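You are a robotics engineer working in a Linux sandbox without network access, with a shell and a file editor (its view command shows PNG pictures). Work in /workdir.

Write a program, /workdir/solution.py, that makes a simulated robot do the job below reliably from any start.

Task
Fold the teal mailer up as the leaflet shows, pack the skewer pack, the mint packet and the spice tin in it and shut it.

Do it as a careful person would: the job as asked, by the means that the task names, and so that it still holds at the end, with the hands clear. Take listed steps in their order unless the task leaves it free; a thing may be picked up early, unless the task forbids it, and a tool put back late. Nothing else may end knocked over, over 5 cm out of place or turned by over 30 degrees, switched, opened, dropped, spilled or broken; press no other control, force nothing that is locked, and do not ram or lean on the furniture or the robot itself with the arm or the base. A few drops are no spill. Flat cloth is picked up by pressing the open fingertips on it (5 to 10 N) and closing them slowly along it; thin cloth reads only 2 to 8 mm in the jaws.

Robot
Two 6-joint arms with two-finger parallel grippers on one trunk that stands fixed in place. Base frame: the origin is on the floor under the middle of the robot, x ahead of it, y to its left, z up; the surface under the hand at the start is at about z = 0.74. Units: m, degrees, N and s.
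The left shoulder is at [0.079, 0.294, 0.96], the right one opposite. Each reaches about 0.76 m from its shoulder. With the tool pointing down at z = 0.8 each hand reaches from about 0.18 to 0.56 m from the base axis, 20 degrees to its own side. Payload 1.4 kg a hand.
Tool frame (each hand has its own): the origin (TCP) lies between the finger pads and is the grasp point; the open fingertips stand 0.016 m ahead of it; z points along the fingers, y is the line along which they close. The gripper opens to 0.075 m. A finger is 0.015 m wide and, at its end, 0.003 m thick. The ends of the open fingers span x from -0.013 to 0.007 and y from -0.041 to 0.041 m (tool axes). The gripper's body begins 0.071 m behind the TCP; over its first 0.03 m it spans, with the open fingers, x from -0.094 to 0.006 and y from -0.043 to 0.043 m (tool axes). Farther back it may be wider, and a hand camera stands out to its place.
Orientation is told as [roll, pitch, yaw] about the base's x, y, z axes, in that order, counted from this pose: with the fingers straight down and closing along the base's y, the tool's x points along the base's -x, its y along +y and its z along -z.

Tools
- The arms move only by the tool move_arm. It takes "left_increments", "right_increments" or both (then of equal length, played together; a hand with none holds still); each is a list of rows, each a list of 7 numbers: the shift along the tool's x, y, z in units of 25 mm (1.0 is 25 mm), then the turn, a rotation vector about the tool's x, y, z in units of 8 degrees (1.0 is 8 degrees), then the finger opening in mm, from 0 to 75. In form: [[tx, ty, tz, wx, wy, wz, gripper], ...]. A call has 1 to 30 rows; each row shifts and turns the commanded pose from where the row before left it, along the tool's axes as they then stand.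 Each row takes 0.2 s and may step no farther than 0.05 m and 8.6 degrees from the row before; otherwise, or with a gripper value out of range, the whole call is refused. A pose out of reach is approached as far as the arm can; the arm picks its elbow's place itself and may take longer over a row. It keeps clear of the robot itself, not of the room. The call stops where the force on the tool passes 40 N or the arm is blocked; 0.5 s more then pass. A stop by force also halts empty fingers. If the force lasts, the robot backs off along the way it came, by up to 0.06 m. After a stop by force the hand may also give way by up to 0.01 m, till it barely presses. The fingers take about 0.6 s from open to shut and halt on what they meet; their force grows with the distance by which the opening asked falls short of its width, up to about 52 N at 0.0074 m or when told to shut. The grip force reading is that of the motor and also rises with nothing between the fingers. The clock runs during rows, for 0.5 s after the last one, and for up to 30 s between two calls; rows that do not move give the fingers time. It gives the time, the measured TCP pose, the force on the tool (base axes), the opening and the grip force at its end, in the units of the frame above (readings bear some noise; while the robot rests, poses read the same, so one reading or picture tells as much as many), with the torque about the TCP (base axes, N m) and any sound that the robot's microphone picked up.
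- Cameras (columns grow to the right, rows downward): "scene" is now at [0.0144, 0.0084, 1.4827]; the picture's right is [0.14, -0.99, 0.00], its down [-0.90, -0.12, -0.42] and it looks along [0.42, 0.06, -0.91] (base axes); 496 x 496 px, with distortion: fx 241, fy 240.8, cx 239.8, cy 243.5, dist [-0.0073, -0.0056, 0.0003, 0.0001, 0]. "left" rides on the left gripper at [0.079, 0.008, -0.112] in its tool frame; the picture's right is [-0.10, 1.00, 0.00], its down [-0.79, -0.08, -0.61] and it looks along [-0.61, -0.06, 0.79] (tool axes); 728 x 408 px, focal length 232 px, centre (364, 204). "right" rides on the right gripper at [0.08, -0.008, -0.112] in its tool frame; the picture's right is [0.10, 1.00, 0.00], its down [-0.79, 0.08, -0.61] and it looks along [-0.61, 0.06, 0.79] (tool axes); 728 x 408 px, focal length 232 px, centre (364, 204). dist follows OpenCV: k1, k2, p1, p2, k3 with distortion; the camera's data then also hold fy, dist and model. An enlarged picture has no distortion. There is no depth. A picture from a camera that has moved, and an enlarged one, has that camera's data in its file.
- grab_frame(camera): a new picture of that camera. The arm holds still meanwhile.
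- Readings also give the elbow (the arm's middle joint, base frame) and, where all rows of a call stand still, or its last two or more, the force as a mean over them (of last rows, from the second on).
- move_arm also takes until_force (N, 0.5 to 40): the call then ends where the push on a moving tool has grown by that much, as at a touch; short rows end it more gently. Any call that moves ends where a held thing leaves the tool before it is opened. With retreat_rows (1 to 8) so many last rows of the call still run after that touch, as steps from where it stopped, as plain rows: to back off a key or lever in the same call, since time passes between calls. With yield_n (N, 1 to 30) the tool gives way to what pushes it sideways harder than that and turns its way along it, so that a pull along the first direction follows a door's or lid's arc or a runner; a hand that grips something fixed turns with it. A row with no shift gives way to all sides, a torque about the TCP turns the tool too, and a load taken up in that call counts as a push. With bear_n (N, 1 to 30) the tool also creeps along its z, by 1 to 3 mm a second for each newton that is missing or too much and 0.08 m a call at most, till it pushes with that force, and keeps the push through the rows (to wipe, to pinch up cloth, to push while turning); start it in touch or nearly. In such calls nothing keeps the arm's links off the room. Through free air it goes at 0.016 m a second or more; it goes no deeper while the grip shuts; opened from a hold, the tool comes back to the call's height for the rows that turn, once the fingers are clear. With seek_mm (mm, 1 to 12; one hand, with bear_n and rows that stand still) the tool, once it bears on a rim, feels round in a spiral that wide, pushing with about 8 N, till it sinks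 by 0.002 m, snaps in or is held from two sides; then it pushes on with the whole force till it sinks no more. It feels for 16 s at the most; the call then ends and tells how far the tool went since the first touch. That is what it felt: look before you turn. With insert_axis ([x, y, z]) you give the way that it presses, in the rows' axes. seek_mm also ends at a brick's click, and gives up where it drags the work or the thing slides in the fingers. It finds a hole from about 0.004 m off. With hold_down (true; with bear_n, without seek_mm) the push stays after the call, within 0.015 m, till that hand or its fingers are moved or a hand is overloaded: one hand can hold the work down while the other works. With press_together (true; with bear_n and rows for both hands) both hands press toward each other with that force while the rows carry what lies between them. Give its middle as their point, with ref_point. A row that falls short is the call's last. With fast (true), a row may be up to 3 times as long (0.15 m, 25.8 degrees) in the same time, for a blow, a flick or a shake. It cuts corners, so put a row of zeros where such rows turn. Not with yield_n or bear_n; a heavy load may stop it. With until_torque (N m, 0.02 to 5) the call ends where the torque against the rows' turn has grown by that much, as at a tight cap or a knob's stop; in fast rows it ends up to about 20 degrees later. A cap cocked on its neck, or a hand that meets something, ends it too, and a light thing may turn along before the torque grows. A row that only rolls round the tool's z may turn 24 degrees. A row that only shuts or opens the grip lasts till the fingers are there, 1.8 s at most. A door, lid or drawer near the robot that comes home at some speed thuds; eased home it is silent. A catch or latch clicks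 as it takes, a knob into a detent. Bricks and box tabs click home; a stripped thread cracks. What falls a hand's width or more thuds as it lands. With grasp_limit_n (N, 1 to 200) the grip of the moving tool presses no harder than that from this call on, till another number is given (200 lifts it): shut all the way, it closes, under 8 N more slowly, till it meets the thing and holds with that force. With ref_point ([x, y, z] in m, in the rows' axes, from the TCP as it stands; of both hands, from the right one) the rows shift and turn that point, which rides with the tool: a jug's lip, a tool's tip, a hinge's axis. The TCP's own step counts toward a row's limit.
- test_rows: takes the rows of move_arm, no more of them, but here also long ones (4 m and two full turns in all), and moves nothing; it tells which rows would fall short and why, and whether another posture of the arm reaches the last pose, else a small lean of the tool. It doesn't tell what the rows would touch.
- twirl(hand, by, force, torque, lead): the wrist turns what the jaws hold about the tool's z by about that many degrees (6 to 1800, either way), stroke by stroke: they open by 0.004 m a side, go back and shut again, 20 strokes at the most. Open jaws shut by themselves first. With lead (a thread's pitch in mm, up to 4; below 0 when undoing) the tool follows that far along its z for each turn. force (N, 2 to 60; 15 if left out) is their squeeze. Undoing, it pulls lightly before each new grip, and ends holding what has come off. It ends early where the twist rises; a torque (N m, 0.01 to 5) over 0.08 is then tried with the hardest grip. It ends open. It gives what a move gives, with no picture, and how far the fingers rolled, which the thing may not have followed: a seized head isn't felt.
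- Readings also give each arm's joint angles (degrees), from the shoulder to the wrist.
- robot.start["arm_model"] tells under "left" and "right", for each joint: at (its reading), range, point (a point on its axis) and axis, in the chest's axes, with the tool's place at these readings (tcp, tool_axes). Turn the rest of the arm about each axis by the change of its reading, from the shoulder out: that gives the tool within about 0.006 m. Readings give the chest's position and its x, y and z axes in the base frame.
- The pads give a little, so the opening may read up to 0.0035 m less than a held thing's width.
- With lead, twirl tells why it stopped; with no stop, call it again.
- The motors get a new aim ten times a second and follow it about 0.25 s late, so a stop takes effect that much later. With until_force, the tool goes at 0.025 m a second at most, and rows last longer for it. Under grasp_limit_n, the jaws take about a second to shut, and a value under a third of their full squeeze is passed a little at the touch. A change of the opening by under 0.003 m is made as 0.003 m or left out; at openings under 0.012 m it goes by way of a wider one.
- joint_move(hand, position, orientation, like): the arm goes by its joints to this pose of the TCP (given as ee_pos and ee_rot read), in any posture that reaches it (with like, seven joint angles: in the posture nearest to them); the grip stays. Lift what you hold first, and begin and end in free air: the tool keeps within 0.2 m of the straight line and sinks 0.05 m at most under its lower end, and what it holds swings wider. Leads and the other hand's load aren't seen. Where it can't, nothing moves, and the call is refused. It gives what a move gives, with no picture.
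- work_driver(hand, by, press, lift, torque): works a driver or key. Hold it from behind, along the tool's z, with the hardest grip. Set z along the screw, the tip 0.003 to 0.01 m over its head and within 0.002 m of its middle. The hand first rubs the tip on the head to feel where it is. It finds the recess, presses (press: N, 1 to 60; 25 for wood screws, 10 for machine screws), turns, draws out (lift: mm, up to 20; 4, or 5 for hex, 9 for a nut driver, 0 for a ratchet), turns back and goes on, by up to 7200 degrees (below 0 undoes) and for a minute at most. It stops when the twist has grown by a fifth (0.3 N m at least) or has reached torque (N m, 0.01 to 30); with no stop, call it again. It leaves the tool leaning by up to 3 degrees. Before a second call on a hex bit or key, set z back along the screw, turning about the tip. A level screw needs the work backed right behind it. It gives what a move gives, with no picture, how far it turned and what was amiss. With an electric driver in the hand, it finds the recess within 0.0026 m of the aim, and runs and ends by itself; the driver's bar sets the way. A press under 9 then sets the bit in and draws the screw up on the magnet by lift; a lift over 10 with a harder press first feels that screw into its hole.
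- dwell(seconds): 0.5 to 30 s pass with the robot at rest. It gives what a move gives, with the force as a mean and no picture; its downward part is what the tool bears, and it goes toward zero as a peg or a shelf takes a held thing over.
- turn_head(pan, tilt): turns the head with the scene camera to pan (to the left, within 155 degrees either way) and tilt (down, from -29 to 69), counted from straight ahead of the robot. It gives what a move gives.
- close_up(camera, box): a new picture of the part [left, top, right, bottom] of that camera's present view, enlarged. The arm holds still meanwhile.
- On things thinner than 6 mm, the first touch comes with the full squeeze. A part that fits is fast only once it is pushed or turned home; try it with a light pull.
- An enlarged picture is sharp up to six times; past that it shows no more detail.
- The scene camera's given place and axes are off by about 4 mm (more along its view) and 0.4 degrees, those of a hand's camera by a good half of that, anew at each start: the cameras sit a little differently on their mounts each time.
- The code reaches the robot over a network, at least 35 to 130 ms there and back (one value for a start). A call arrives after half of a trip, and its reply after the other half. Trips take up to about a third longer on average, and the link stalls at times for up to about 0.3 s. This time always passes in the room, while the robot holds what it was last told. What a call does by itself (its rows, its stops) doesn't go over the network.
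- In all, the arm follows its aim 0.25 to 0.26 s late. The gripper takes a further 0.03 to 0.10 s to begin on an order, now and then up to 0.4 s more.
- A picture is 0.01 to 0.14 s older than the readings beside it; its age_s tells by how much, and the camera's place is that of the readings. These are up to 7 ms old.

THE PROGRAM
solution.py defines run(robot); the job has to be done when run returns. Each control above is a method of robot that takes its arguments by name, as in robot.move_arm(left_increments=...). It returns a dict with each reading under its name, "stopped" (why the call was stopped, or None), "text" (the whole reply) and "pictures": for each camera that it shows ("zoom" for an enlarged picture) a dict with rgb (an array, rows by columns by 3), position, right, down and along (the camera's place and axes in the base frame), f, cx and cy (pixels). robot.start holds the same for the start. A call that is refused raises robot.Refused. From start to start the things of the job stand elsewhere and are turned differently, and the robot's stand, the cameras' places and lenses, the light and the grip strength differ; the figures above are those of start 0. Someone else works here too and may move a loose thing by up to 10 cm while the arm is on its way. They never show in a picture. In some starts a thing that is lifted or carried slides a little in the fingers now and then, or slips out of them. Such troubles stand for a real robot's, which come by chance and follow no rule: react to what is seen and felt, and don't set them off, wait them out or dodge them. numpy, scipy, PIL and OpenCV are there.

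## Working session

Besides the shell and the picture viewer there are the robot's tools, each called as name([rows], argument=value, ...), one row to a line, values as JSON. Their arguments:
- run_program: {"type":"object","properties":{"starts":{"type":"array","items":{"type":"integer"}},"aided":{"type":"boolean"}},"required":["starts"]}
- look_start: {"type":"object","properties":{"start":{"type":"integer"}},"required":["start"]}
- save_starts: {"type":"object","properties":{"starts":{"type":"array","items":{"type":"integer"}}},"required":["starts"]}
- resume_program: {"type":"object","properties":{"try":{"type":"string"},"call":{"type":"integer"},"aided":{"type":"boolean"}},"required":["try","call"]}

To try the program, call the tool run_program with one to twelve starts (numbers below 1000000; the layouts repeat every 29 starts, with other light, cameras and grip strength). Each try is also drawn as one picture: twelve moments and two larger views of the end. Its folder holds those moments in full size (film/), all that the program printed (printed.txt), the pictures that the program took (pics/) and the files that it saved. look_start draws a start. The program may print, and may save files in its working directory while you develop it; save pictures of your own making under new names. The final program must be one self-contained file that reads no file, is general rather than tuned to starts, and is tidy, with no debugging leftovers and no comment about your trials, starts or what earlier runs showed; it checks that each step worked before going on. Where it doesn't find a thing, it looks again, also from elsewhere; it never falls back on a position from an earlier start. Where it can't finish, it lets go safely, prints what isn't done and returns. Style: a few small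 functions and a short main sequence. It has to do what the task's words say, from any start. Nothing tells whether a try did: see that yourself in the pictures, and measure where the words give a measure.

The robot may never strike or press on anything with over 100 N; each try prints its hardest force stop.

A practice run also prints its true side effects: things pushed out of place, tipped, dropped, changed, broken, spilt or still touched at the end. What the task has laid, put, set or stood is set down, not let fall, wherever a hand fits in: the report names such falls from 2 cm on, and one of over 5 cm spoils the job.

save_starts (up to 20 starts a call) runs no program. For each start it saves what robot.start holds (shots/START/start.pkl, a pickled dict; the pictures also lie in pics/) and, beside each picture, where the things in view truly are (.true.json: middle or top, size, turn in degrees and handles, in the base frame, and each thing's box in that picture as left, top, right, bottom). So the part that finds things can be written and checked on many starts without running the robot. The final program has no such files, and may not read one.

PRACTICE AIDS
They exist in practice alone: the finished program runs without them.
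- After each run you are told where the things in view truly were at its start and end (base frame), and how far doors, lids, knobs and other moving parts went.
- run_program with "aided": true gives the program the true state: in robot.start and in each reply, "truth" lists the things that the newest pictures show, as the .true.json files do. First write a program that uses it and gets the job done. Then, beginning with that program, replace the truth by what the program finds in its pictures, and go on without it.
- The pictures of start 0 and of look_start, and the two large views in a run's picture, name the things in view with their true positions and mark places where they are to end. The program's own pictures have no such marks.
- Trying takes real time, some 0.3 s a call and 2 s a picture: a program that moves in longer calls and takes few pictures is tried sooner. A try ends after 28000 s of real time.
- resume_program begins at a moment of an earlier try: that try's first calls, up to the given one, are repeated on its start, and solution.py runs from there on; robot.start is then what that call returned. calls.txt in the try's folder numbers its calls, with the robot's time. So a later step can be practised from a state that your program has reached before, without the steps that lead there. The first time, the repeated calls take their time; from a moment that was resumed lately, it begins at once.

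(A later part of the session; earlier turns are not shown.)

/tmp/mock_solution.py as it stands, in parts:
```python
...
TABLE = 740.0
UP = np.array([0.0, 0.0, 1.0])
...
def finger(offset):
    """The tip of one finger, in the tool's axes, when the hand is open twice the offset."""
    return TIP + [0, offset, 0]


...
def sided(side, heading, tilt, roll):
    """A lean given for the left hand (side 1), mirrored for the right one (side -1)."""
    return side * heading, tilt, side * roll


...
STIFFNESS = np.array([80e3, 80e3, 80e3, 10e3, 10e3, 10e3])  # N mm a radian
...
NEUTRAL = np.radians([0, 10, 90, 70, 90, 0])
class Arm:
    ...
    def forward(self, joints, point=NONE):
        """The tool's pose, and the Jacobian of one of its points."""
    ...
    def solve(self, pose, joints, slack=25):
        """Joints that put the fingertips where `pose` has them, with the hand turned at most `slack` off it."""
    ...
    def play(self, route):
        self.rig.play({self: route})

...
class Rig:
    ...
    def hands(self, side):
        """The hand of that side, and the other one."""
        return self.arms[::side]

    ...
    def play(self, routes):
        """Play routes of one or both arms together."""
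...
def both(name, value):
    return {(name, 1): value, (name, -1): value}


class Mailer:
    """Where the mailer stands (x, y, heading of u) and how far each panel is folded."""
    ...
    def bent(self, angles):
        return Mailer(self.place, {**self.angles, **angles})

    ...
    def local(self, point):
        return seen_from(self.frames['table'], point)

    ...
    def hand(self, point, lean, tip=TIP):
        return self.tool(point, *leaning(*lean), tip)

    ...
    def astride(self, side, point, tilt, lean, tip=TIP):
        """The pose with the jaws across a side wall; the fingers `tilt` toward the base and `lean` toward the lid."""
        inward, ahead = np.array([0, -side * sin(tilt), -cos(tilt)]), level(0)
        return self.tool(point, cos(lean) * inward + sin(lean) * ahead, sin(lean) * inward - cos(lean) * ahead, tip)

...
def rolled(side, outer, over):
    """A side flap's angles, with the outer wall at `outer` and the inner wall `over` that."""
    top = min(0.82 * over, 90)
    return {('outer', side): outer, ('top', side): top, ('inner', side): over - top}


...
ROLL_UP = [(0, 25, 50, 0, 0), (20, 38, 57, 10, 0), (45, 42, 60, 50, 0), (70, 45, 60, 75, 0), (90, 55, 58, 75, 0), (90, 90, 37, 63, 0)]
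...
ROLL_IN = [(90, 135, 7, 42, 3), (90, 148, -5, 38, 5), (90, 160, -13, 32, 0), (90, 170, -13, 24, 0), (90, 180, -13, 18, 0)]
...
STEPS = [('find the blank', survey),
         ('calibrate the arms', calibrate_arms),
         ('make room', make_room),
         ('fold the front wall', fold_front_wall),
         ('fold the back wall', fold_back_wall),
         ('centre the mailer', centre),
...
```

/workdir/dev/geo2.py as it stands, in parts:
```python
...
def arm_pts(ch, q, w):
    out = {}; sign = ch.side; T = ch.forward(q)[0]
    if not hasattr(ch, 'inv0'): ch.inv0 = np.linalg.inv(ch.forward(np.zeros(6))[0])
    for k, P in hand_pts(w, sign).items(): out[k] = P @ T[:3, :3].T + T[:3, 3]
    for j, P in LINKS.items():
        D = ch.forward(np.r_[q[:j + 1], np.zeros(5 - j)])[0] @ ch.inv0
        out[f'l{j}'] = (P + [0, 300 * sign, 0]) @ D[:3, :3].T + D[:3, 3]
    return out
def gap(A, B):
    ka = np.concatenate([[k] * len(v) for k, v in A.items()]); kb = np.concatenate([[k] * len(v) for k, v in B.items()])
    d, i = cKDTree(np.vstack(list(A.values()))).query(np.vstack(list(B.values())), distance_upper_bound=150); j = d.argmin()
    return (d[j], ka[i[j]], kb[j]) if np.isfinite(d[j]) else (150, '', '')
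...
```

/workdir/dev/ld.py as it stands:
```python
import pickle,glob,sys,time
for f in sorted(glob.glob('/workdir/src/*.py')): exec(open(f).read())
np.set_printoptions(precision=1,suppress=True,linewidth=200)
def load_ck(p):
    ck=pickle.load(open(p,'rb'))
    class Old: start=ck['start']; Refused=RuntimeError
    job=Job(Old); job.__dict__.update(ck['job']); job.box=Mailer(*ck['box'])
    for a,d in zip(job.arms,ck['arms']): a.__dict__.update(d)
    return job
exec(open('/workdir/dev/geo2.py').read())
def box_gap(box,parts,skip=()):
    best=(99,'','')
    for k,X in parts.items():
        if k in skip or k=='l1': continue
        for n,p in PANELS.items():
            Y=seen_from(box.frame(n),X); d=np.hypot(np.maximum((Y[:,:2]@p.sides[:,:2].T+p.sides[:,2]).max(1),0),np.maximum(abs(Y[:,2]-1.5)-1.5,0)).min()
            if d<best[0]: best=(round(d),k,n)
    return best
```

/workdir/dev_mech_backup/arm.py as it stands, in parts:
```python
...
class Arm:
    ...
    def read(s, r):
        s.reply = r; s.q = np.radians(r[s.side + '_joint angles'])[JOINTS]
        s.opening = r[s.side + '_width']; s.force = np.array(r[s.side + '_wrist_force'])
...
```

```bash
cd /workdir; grep "RES\|STOP" runs/082_start9/log.txt | cut -c1-190 | sed "s/'//g; s/w: 0, //; s/deep: 0, //"
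```

```text
RES (4, 10) {tilt: None, roll: 0, step: 1, mu: 0.9, cage: 0} turn -8.0 | way 3 slip 2 Fz 9 | way 114 slip 73 Fz 6
RES (4, 10) {tilt: None, roll: 0, step: 1, mu: 0.9, cage: 0} turn 13.0 | way 2 slip 3 Fz 6 | way 110 slip 42 Fz 10
RES (4, 10) {tilt: None, roll: 0, step: 3, mu: 0.9, cage: 0} turn -14.0 | way 4 slip 3 Fz 7 | way 125 slip 48 Fz 10
RES (4, 10) {tilt: None, roll: 0, step: 3, mu: 0.9, cage: 0} turn 14.0 | way 3 slip 1 Fz 8 | way 115 slip 38 Fz 7
RES (4, 10) {tilt: 0, roll: 0, step: 1, mu: 0.9, cage: 0} turn -10.0 | way 2 slip 1 Fz 8 | way 123 slip 67 Fz 6
RES (4, 10) {tilt: 0, roll: 0, step: 1, mu: 0.9, cage: 0} turn 11.0 | way 1 slip 2 Fz 9 | way 114 slip 53 Fz 8
RES (4, 10) {tilt: 15, roll: 80, step: 1, mu: 0.9, cage: 0} turn -13.0 | way 2 slip 3 Fz 8 | way 109 slip 43 Fz 9
RES (4, 10) {tilt: 15, roll: 80, step: 1, mu: 0.9, cage: 0} turn 7.0 | way 2 slip 0 Fz 7 | way 104 slip 65 Fz 4
RES (4, 10) {tilt: 15, roll: -80, step: 1, mu: 0.9, cage: 0} turn -12.0 | way 3 slip 4 Fz 1 | way 101 slip 41 Fz 3
RES (4, 10) {tilt: 15, roll: -80, step: 1, mu: 0.9, cage: 0} turn 7.0 | way 3 slip 2 Fz 9 | way 120 slip 80 Fz 5
RES (5, 5) {tilt: None, roll: 0, step: 1, mu: 0.8, cage: 3} turn -20.0 | way 10 slip 9 Fz 7 | way 118 slip 12 Fz 3
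RES (5, 5) {tilt: None, roll: 0, step: 1, mu: 0.8, cage: 3} turn 8.0 | way 1 slip 2 Fz 6 | way 109 slip 61 Fz 4
RES (5, 5) {tilt: None, roll: 0, step: 1, mu: 0.8, cage: 3} turn -18.0 | way 0 slip 12 Fz 9 | way 125 slip 16 Fz -1
RES (5, 5) {tilt: None, roll: 0, step: 1, mu: 0.8, cage: 3} turn 13.0 | way 2 slip 2 Fz 4 | way 119 slip 46 Fz 3
```

```bash
cd /workdir
cat > /tmp/s2.py <<'E'
exec(open('/workdir/dev/ld.py').read())
job=load_ck('/workdir/runs/070_start12/ck_9.pkl')
for a in job.arms: a.errors[:]=0
side=1; arm,holder=job.hands(side)
S={'front':86,'back':86,**both('front ear',90),**both('back ear',90),('wing',1):12,('wing',-1):12,**rolled(-1,90,180)}
boxes=[Mailer(p).bent(S) for p in ([432,0,0],[418,18,4],[446,-18,-4])]
R=[]
for box in boxes:
    L=[]; q=NEUTRAL
    for outer,over,tilt,width,_ in ROLL_UP[-1:]+ROLL_IN:
        point=box.local(box.bent(rolled(side,outer,over)).point((18,223*side,0),('inner',side)))
        q=arm.solve(box.astride(side,point,tilt,38,finger(-side*width/2)),q); L.append(arm_pts(arm,q,width))
    q=arm.solve(box.astride(side,(18,94.5,16),-11,38,finger(-9)),q); L.append(arm_pts(arm,q,18))
    L.append(arm_pts(arm,q+arm.forward(q)[1][:3].T@(-14*UP)/STIFFNESS,18)); R.append([L[i] for i in (3,5,6,7)])
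def score(x,show=False):
    out=[]
    for box,L in zip(boxes,R):
        try: q=holder.solve(box.hand((x[0],-x[1],5),sided(-1,*x[2:])),NEUTRAL,2)
        except Trouble: return -99
        P=arm_pts(holder,q,0); C=arm_pts(holder,q+holder.forward(q)[1][:3].T@(-16*UP)/STIFFNESS,0)
        g=min(gap(P,l) for l in L[:3]); c=min(gap(C,l) for l in L)
        b=min(box_gap(box,{k:v[v[:,2]>TABLE+25] for k,v in P.items() if k!='l1'}),(99,))
        out.append(min(g[0]-8,c[0]-2,2*b[0]))
        if show: print(g,c,b)
    return min(out)
x=np.array([8,44,-62,30,29.]); print(x,score(x,True)); best=score(x); rng=np.random.default_rng(0); t=time.time()
while time.time()-t<150:
    y=np.round(x+rng.normal(size=5)*[6,5,8,4,10]*rng.choice([.5,1,2])); s=score(y)
    if s>best: x,best=y,s
print(x,score(x,True))
E
python3 /tmp/s2.py
```

```text
(np.float64(5.859801614497815), np.str_('l3'), np.str_('l3')) (np.float64(31.409561828355237), np.str_('l3'), np.str_('l3')) (6, 'body', ('top', -1))
(np.float64(6.27346535043445), np.str_('l3'), np.str_('l3')) (np.float64(30.576991635297503), np.str_('l3'), np.str_('l3')) (6, 'body', ('top', -1))
(np.float64(5.99318564948338), np.str_('l3'), np.str_('l3')) (np.float64(31.270398515559524), np.str_('l3'), np.str_('l3')) (6, 'body', ('top', -1))
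[  8.  44. -62.  30.  29.] -2.1401983855021847
(np.float64(15.736092002198886), np.str_('l2'), np.str_('l3')) (np.float64(21.560205309360903), np.str_('l2'), np.str_('l3')) (0, 'l3', 'lid')
(np.float64(12.963412970482569), np.str_('l2'), np.str_('l3')) (np.float64(14.24657043338572), np.str_('l2'), np.str_('l3')) (0, 'l3', 'lid')
(np.float64(21.009962287546966), np.str_('l2'), np.str_('l3')) (np.float64(29.286252064849023), np.str_('l2'), np.str_('l3')) (0, 'l3', 'lid')
[ 24.  53. -73.  20.  17.] 0
```

```bash
cd /workdir && wc src/* && cat src/1_geometry.py src/2_arms.py
```

```text
  131   495  3673 src/1_geometry.py
  244  1274 11598 src/2_arms.py
  150   847  7217 src/3_mailer.py
  225  1434 12162 src/4_vision.py
  117   612  5507 src/5_job.py
  165  1006  7723 src/6_prepare.py
  278  1833 13264 src/7_fold.py
  149   811  6352 src/8_pack.py
   57   194  1927 src/9_run.py
 1516  8506 69423 total
"""Folds the teal mailer, packs the three goods in it and shuts it.

Lengths are in mm, forces in N, angles in degrees (joints and rotation vectors in radians). Poses are 4 x 4 matrices
in the base frame. The mailer's own axes, from the middle of its base: u toward the lid, v to the left, h up.
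"""
import re
from contextlib import suppress
from functools import partial
from itertools import product

import cv2
import numpy as np
from scipy.ndimage import binary_fill_holes
from scipy.optimize import least_squares
from scipy.spatial import cKDTree
from scipy.spatial.transform import Rotation

TABLE = 740.0
UP = np.array([0.0, 0.0, 1.0])
NONE = np.zeros(3)
TIP = np.array([0.0, 0.0, 16.0])


class Trouble(Exception):
    """A move or a check has failed."""


def expect(condition, complaint):
    if not condition:
        raise Trouble(complaint)


# ---------------------------------------------------------------- geometry

def sin(degrees):
    return np.sin(np.radians(degrees))


def cos(degrees):
    return np.cos(np.radians(degrees))


def level(heading):
    return np.array([cos(heading), sin(heading), 0.0])


def bearing(vector):
    return np.degrees(np.arctan2(vector[1], vector[0]))


def wrapped(angle, period=360):
    return (angle + period / 2) % period - period / 2


def turning(vector):
    return cv2.Rodrigues(np.array(vector, float))[0]


def turn_of(axes):
    return Rotation.from_matrix(axes).as_rotvec()


def frame(origin, axes=np.eye(3)):
    pose = np.eye(4)
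    pose[:3, :3], pose[:3, 3] = axes, origin
    return pose


def hinged(point, vector):
    """The turn by a rotation vector about a point."""
    axes = turning(vector)
    return frame(point - axes @ point, axes)


def nudge(six):
    return frame(six[:3], turning(six[3:]))


def carry(pose, points):
    return np.asarray(points, float) @ pose[:3, :3].T + pose[:3, 3]


def seen_from(pose, points):
    return (np.asarray(points, float) - pose[:3, 3]) @ pose[:3, :3]


def shifted(pose, by):
    return frame(pose[:3, 3] + by, pose[:3, :3])


def drawn_back(pose, by):
    return shifted(pose, -by * pose[:3, 2])


def step_between(a, b):
    """Shift and rotation vector from pose a to pose b, in a's axes."""
    return seen_from(a, b[:3, 3]), turn_of(a[:3, :3].T @ b[:3, :3])


def line(a, b, step, turn, least=1):
    """Poses from a (left out) to b, at most step and turn apart."""
    shift, vector = step_between(a, b)
    count = int(np.ceil(max(least, np.linalg.norm(shift) / step, np.degrees(np.linalg.norm(vector)) / turn)))
    return [a @ nudge(np.r_[shift, vector] * i / count) for i in range(1, count + 1)]


def tool(point, along, camera, tip=TIP):
    """The pose with the tool's point `tip` at `point`, the fingers along `along`, the camera's side toward `camera`."""
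    z = np.array(along, float) / np.linalg.norm(along)
    x = np.array(camera, float) - z * (z @ camera)
    x /= np.linalg.norm(x)
    axes = np.array([x, np.cross(z, x), z]).T
    return frame(point - axes @ tip, axes)


def finger(offset):
    """The tip of one finger, in the tool's axes, when the hand is open twice the offset."""
    return TIP + [0, offset, 0]


def leaning(heading, tilt, roll):
    """Finger and camera directions of a hand tilted from straight down toward `heading`; at no roll the camera trails."""
    ahead = level(heading)
    trailing = -cos(tilt) * ahead - sin(tilt) * UP
    return sin(tilt) * ahead - cos(tilt) * UP, cos(roll) * trailing + sin(roll) * level(heading + 90)


def sided(side, heading, tilt, roll):
    """A lean given for the left hand (side 1), mirrored for the right one (side -1)."""
    return side * heading, tilt, side * roll


# ---------------------------------------------------------------- arms

JOINTS = [0, 1, 3, 4, 5, 6]
FRICTION = np.radians([[0.32, 1.0, 0.65, 1.2, 0.9, 0.9], [-0.52, -1.2, -1.15, -1.0, -1.1, -1.2]])  # lag, either way
STIFFNESS = np.array([80e3, 80e3, 80e3, 10e3, 10e3, 10e3])  # N mm a radian
MARGIN = np.radians([[3], [-3]])
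NEUTRAL = np.radians([0, 10, 90, 70, 90, 0])


class Arm:
    """One soft arm. It truly stands off its readings by `errors` (six joint angles and a shift). It is led by its
    joints: the order runs ahead of the aim by the joints' friction and by the give that makes the wanted push.

    A route is a list of (joints, opening, push)."""

    def __init__(self, rig, name):
        self.rig, self.name, self.side = rig, name, 1 if name == 'left' else -1
        model, chest = rig.reply['arm_model'][name], 1000 * np.array(rig.reply['chest position'])
        self.zero, self.limits = np.radians(model['at'])[JOINTS], np.radians(model['range'])[JOINTS].T
        self.pivots = 1000 * np.array(model['point'])[JOINTS] + chest
        self.axes = np.array([axis / np.linalg.norm(axis) for axis in np.array(model['axis'])[JOINTS]])
        self.tool = frame(1000 * np.array(model['tcp']) + chest, turning(turn_of(np.array(model['tool_axes']).T)))
        self.errors, self.friction, self.width = np.zeros(9), FRICTION.copy(), self.opening
        self.mount, self.fetched = None, None  # the camera's pose on the hand; where the thing in the hand was taken
        self.reset(rig.reply)

    def reset(self, reply):
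        axes = Rotation.from_euler('xyz', reply[self.name + '_ee_rot'], degrees=True).as_matrix() * [-1, 1, -1]
        self.order = frame(1000 * np.array(reply[self.name + '_ee_pos']), axes)
        self.aim, self.sent, self.push = self.joints, self.joints, NONE
        self.drift, self.extra = np.zeros(6), np.zeros(6)

    @property
    def joints(self):
        return np.radians(self.rig.reply[self.name + '_joint angles'])[JOINTS]

    @property
    def opening(self):
        return 1000 * self.rig.reply[self.name + '_width']

    @property
    def pose(self):
        return self.truly(self.joints, self.errors)

    @property
    def goal(self):
        return self.truly(self.aim, self.errors)

    def truly(self, joints, errors):
        return shifted(self.forward(joints + errors[:6])[0], errors[6:])

    def forward(self, joints, point=NONE):
        """The tool's pose, and the Jacobian of one of its points."""
        link, axes, pivots = np.eye(4), [], []
        for axis, pivot, angle in zip(self.axes, self.pivots, joints - self.zero):
            axes.append(link[:3, :3] @ axis)
            pivots.append(carry(link, pivot))
            link = link @ hinged(pivot, axis * angle)
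        pose = link @ self.tool
        return pose, np.hstack([np.cross(axes, carry(pose, point) - pivots), axes]).T

    def solve(self, pose, joints, slack=25):
        """Joints that put the fingertips where `pose` has them, with the hand turned at most `slack` off it."""
        low, high = self.limits + MARGIN
        joints, weight = np.clip(joints, low, high), np.array([1, 1, 1, 10, 10, 10])
        for _ in range(60):
            now, jacobian = self.forward(joints + self.errors[:6], TIP)
            miss = np.r_[carry(pose, TIP) - carry(now, TIP) - self.errors[6:], turn_of(pose[:3, :3] @ now[:3, :3].T)]
            jacobian *= weight[:, None]
            for _ in range(2):
                step = np.linalg.solve(jacobian.T @ jacobian + 0.1 * np.eye(6), jacobian.T @ (miss * weight))
                jacobian[:, ((joints <= low) & (step < 0)) | ((joints >= high) & (step > 0))] = 0
            if np.abs(step).max() < 1e-4:
                break
            joints = np.clip(joints + step * min(1, 0.2 / np.abs(step).max()), low, high)
        expect(np.linalg.norm(miss[:3]) < 1 and np.linalg.norm(miss[3:]) < np.radians(slack), 'a pose is out of reach')
        return joints

    def rows(self, joints, width, push):
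        """Take up a new aim; gives the pose to order for it."""
        self.drift = np.clip(self.drift + (joints - self.aim) / np.radians(0.05), -1, 1)
        self.aim, self.width, self.push = joints, width, push
        lead = np.where(self.drift > 0, self.friction[0], -self.friction[1]) * self.drift
        give = self.forward(joints)[1][:3].T @ push / STIFFNESS
        self.sent = np.clip(joints + lead + give + self.extra, *(self.limits + MARGIN / 4))
        return self.forward(self.sent)[0]

    def route(self, *poses, width=None, push=NONE, step=40, turn=8):
        last, joints, route = self.goal, self.aim, []
        self.extra = np.zeros(6)
        for pose in poses:
            for between in line(last, pose, step, turn):
                joints = self.solve(between, joints)
                route.append((joints, self.width if width is None else width, push))
            last = pose
        return route

    def swing(self, joints):
        """A route by the joints, for long ways through free air."""
        self.extra = np.zeros(6)
        count = int(np.abs(joints - self.aim).max() / 0.12) + 2
        return [(between, self.width, NONE) for between in np.linspace(self.aim, joints, count)[1:]]

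    def stay(self, push=None, width=None, rows=1):
        """A route that only changes the push or the opening."""
        return [(self.aim, self.width if width is None else width, self.push if push is None else push)] * rows

    def play(self, route):
        self.rig.play({self: route})

    def go(self, *poses, **how):
        self.play(self.route(*poses, **how))

    def reach(self, *poses, step=25, **how):
        """Go, and work off what friction leaves of the way."""
        before = self.joints
        self.go(*poses, step=step, turn=6, **how)
        for _ in range(4):
            short, moved, before = self.aim - self.joints, self.joints - before, self.joints
            for j in np.flatnonzero((np.abs(self.drift) == 1) & (np.maximum(moved * self.drift, short * self.drift) > 0.002)):
                way = int(self.drift[j] < 0)
                self.friction[way, j] = FRICTION[way, j] + np.clip(self.sent[j] - before[j] - FRICTION[way, j], -0.025, 0.025)
            shift, vector = step_between(self.pose, self.goal)
            if np.linalg.norm(shift) < 1.2 and np.linalg.norm(vector) < 0.014:
                break
            self.drift = np.where(np.abs(short) > 0.0015, np.sign(short), self.drift)
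            self.play(self.stay())

    def lean_in(self, gain):
        self.extra = np.clip(self.extra + gain * (self.aim - self.joints), -0.1, 0.1)

    def insist(self, times=3, gain=0.9, rows=1):
        """Lean harder where a load keeps the hand from its aim."""
        for _ in range(times):
            self.lean_in(gain)
            self.play(self.stay(rows=rows))

    def press(self, pose, force, gap=14):
        """Come down gently on a pose, and bear on it."""
        self.reach(shifted(pose, gap * UP), step=20)
        self.play(self.route(pose, step=4) + [(self.solve(pose, self.aim), self.width, -n * UP) for n in (1, 2, 3, force)])

    def ease(self):
        self.extra = np.zeros(6)
        self.play(self.stay(self.push / 2) + self.stay(NONE))

    def lift(self, height=100):
        self.ease()
        self.go(shifted(self.goal, height * UP))

    def pinch(self, what, push=NONE):
        self.play(self.stay(push, 0, rows=4))
        expect(1 < self.opening < 6, f'the fingers missed the {what}')

    def grip(self, width, limit=200):
        self.width = width
        self.rig.move('move_arm', grasp_limit_n=limit, **{self.name + '_increments': [[0] * 6 + [width]] * 3})

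    def let_go(self, back=60, width=40):
        self.ease()
        self.play(self.stay(width=width, rows=2))
        self.go(drawn_back(self.goal, back), step=20)

    def follow(self, keys, aim, steps, burst=30, gain=0):
        """Move through key rows of numbers; aim(*row) gives (pose, opening, push) for any row between them."""
        route, joints, keys = [], self.aim, np.array(keys, float)
        for a, b in zip(keys, keys[1:]):
            for row in np.linspace(a, b, int((np.abs(b - a) / steps).max()) + 2)[1:]:
                pose, width, push = aim(*row)
                joints = self.solve(pose, joints)
                route.append((joints, width, push))
        self.extra = np.zeros(6)
        for i in range(0, len(route), burst):
            self.play(route[i:i + burst])
            self.lean_in(gain)

    def glide(self, keys, aim):
        """Follow the keys in six rows from each to the next."""
        for pair in zip(keys, keys[1:]):
            self.follow(pair, aim, np.abs(np.subtract(*pair)) / 5.5 + 1e-3)


class Rig:
    """Both arms, and the robot's latest reply."""

    def __init__(self, robot):
        self.robot, self.reply, self.clicks = robot, robot.start, 0
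        self.left, self.right = self.arms = Arm(self, 'left'), Arm(self, 'right')

    def hands(self, side):
        """The hand of that side, and the other one."""
        return self.arms[::side]

    def call(self, control, **arguments):
        try:
            return getattr(self.robot, control)(**arguments)
        except self.robot.Refused as refusal:
            raise Trouble(f'{control} was refused: {refusal}') from refusal

    def move(self, control, **arguments):
        self.reply = self.call(control, **arguments)
        self.clicks += str(self.reply.get('heard')).count('click')
        return self.reply

    def wait(self, seconds):
        self.move('dwell', seconds=seconds)

    def play(self, routes):
        """Play routes of one or both arms together."""
        rows, source = {arm: [] for arm in routes}, []
        for i in range(max(map(len, routes.values()))):
            orders = {arm: arm.rows(*route[min(i, len(route) - 1)]) for arm, route in routes.items()}
            count = max(len(line(arm.order, order, 48, 8.4)) for arm, order in orders.items())
            source += [i] * count
            for arm, order in orders.items():
                for pose in line(arm.order, order, 48, 8.4, count):
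                    shift, vector = step_between(arm.order, pose)
                    rows[arm].append([*(shift / 25).tolist(), *(np.degrees(vector) / 8).tolist(), min(float(arm.width), 75.0)])
                    arm.order = pose
        for first in range(0, len(source), 30):
            reply = self.move('move_arm', **{arm.name + '_increments': rows[arm][first:first + 30] for arm in rows})
            stop = reply['stopped'] or ', '.join(key for key in reply if 'reach' in key)
            if stop:
                self.relax(routes)
                expect('left the tool' in stop, f'the arm stopped: {stop}')
                done = source[min(first + int(re.search(r'row (\d+)', stop)[1]), len(source)) - 1]
                self.play({arm: route[done:] or route[-1:] for arm, route in routes.items()})
                return

    def relax(self, stopped=()):
        """Order both arms to where they are; one that only held something down then bears on it again."""
        holding = {arm: arm.stay() for arm in self.arms if arm not in stopped and arm.push.any()}
        for arm in self.arms:
            reply = self.reply
            try:
                self.move('joint_move', hand=arm.name, position=reply[arm.name + '_ee_pos'],
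                          orientation=reply[arm.name + '_ee_rot'], like=reply[arm.name + '_joint angles'])
            except Trouble as trouble:
                print(trouble)
            arm.reset(reply)
        if holding:
            self.play(holding)
```

```bash
cd /workdir; cat c.sh; cat dev/hooks.py
```

```text
#!/bin/bash
# [CK=runs/X/ck_N.pkl] [STOP=n] ./c.sh [extra.py] : build solution.py with the dev hooks
cd /workdir; cat src/*.py dev/hooks.py "$@" > solution.py
[ -n "$STOP" ] && echo "STOP = $STOP" >> solution.py
if [ -n "$CK" ]; then python3 - <<P
import pickle,os,zlib,base64
raw=open('$CK','rb').read(); open('solution.py','a').write(f"CK = '{base64.b64encode(zlib.compress(raw)).decode()}'\n")
t=pickle.loads(raw)['t']; d=os.path.dirname('$CK')
L=[l.split() for l in open(d+'/calls.txt')]; print('RESUME',os.path.basename(d),[(l[0],l[3][:9]) for l in L if l[0].isdigit() and abs(float(l[1])-t)<0.06])
P
fi
python3 -m py_compile solution.py


# ---------------------------------------------------------------- DEV HOOKS
import pickle, sys, zlib, base64, time
CK = ''
np.set_printoptions(precision=1, suppress=True, linewidth=200)
NAMES = {'front wall': 'front', 'back wall': 'back', 'lid': 'lid', 'tuck flap': 'tuck'}
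for _w, _s in (('left', 1), ('right', -1)):
    for _a, _b in (('front ear',) * 2, ('back ear',) * 2, ('outer wall', 'outer'), ('wall top', 'top'), ('inner wall', 'inner'), ('lid wing', 'wing')): NAMES[f'{_w} {_a}'] = (_b, _s)
def _short(n): return n if isinstance(n, str) else 'rl'[n[1] > 0] + ''.join(w[0] for w in n[0].split()).upper()
def log(*a):
    with open('log.txt', 'a') as f: print(*a, file=f)
SEEN = {}; TR = {}
def _ints(v): return ','.join(str(round(a)) for a in v)
def _truth(r):
    T = {t['name'].replace('teal mailer ', ''): t for t in r.get('truth', [])}; now = {_short(n): T[k]['now'] for k, n in NAMES.items() if k in T}
    if 'teal mailer' in T: m = T['teal mailer']; now.update(x=m['centre'][0] * 1000, y=m['centre'][1] * 1000, yaw=wrapped(m['yaw'] + 90), base=m['tilt'])
    for k in GOODS:
        if k in T: now.update({k[:2] + c: 1000 * v for c, v in zip('xyz', T[k]['centre'])}); now[k[:2] + 'w'] = T[k]['yaw']; now[k[:2] + 't'] = T[k]['tilt']
    TR.update(now); new = {k: round(v) for k, v in now.items() if abs(SEEN.get(k, 0) - round(v)) > 1}; SEEN.update(new)
    return ' '.join(f'{k}={v}' for k, v in new.items())
def _where():
    f = sys._getframe(2); out = []
    while f and f.f_code.co_name != 'carry_out':
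        if f.f_code.co_name not in ('play', '_logplay', 'go', 'move', '<lambda>', '_carry'): out.append(f'{f.f_code.co_name}:{f.f_lineno}')
        f = f.f_back
    return '<'.join(out[:2])
_move = Rig.move
def _logmove(g, control, **kw):
    r = _move(g, control, **kw); s = ''
    for a in g.arms:
        if a.name + '_increments' in kw and getattr(g, 'box', None):
            at = lambda P: g.box.local(carry(P, TIP))
            s += f" {a.name[0].upper()} p{_ints(at(a.pose))} e{_ints(at(a.pose) - at(a.goal))} w{a.opening:.0f} F{_ints(r[a.name + '_wrist_force'])}"
    snd = f"SOUND {r['heard']}" if r.get('heard') else ''
    log(f"  {r['time_s']:.0f} {_where()}{s} | {_truth(r)} {snd} {'STOP ' + r['stopped'][:150] if r.get('stopped') else ''}".rstrip()); return r
Rig.move = _logmove
_call = Rig.call
def _logcall(g, control, **kw):
    r = _call(g, control, **kw); g.last = r; return r
Rig.call = _logcall
_jlook = Job.look
def _loglook(job, *a, **k):
    prior = (job.box.place, job.box.angles)
    try: return _jlook(job, *a, **k)
    finally:
        t = _truth(job.last); b = job.box
        if 'truth' in job.last and any(prior[1].values()):
            p = job.last['pictures']['zoom']; pickle.dump(dict(pic={**p, 'rgb': cv2.imencode('.png', p['rgb'])[1]}, eye=job.eye, prior=prior, args=(a, k), true=dict(TR), got=(b.place, b.angles), where=_where()), open(f"look_{job.reply['time_s']:04.0f}.pkl", 'wb'))
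        log(f"{job.reply['time_s']:.0f} LOOK {_where()} {b.place}" + (f" d{_ints(b.place - [TR['x'], TR['y'], TR['yaw']])} " if 'x' in TR else ' ') + ' '.join(f'{_short(n)}={v:.0f}' + (f'({TR[_short(n)]:.0f})' if abs(TR.get(_short(n), v) - v) > 2.5 else '') for n, v in b.angles.items() if abs(v) > 2.5 or abs(TR.get(_short(n), 0)) > 2.5), '|', t)
Job.look = _loglook
_jfind = Job.find
def _logfind(job, name):
    old = job.goods.get(name, np.zeros(3)); p = _jfind(job, name)
    if np.abs(old - p)[:2].max() > 3: log(f"{job.reply['time_s']:.0f} FOUND {name} {p}")
    return p
Job.find = _logfind
_expect = expect
def expect(c, what):
    if not c: log('TROUBLE', what, _where())
    _expect(c, what)
def save(job, name):
    sc = {k: getattr(job.scene, k) for k in ('camera', 'focal', 'centre', 'size')}
    pickle.dump(dict(i=job.index, t=job.reply['time_s'], start={k: v for k, v in job.first.items() if k not in ('pictures', 'truth')}, arms=[{k: v for k, v in a.__dict__.items() if k != 'rig'} for a in job.arms], scene=sc,
        box=(job.box.place, job.box.angles), job={k: v for k, v in job.__dict__.items() if k not in ('robot', 'reply', 'left', 'right', 'arms', 'scene', 'box', 'first', 'last')}), open(f'ck_{name}.pkl', 'wb'))
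_carry = carry_out; STOP = 99
def carry_out(job, step):
    i = [s for _, s in STEPS].index(step)
    if i < FIRST: return True
    if i >= STOP: return False
    job.index = i
    if job.scene is not None: save(job, i)
    log(f"{job.reply['time_s']:.0f} STEP {i} {STEPS[i][0]}")
    ok = _carry(job, step)
    if i == 1: log('ERRORS', *[f'{np.degrees(a.errors[:6])} {a.errors[6:]}' for a in job.arms], 'edge', job.edge)
    return ok
_init = Job.__init__; FIRST = 0
def _resume(job, robot):
    global FIRST
    ck = pickle.loads(zlib.decompress(base64.b64decode(CK))) if CK else None
    if not ck: _init(job, robot); job.first = robot.start; return
    class Old: start = ck['start']
    _init(job, Old); job.robot, job.reply, job.first, FIRST = robot, robot.start, ck['start'], ck['i']; job.__dict__.update(ck['job']); job.box = Mailer(*ck['box'])
    job.scene = View.__new__(View); job.scene.__dict__.update(ck['scene'])
    for a, d in zip(job.arms, ck['arms']): a.__dict__.update(d)
Job.__init__ = _resume
```

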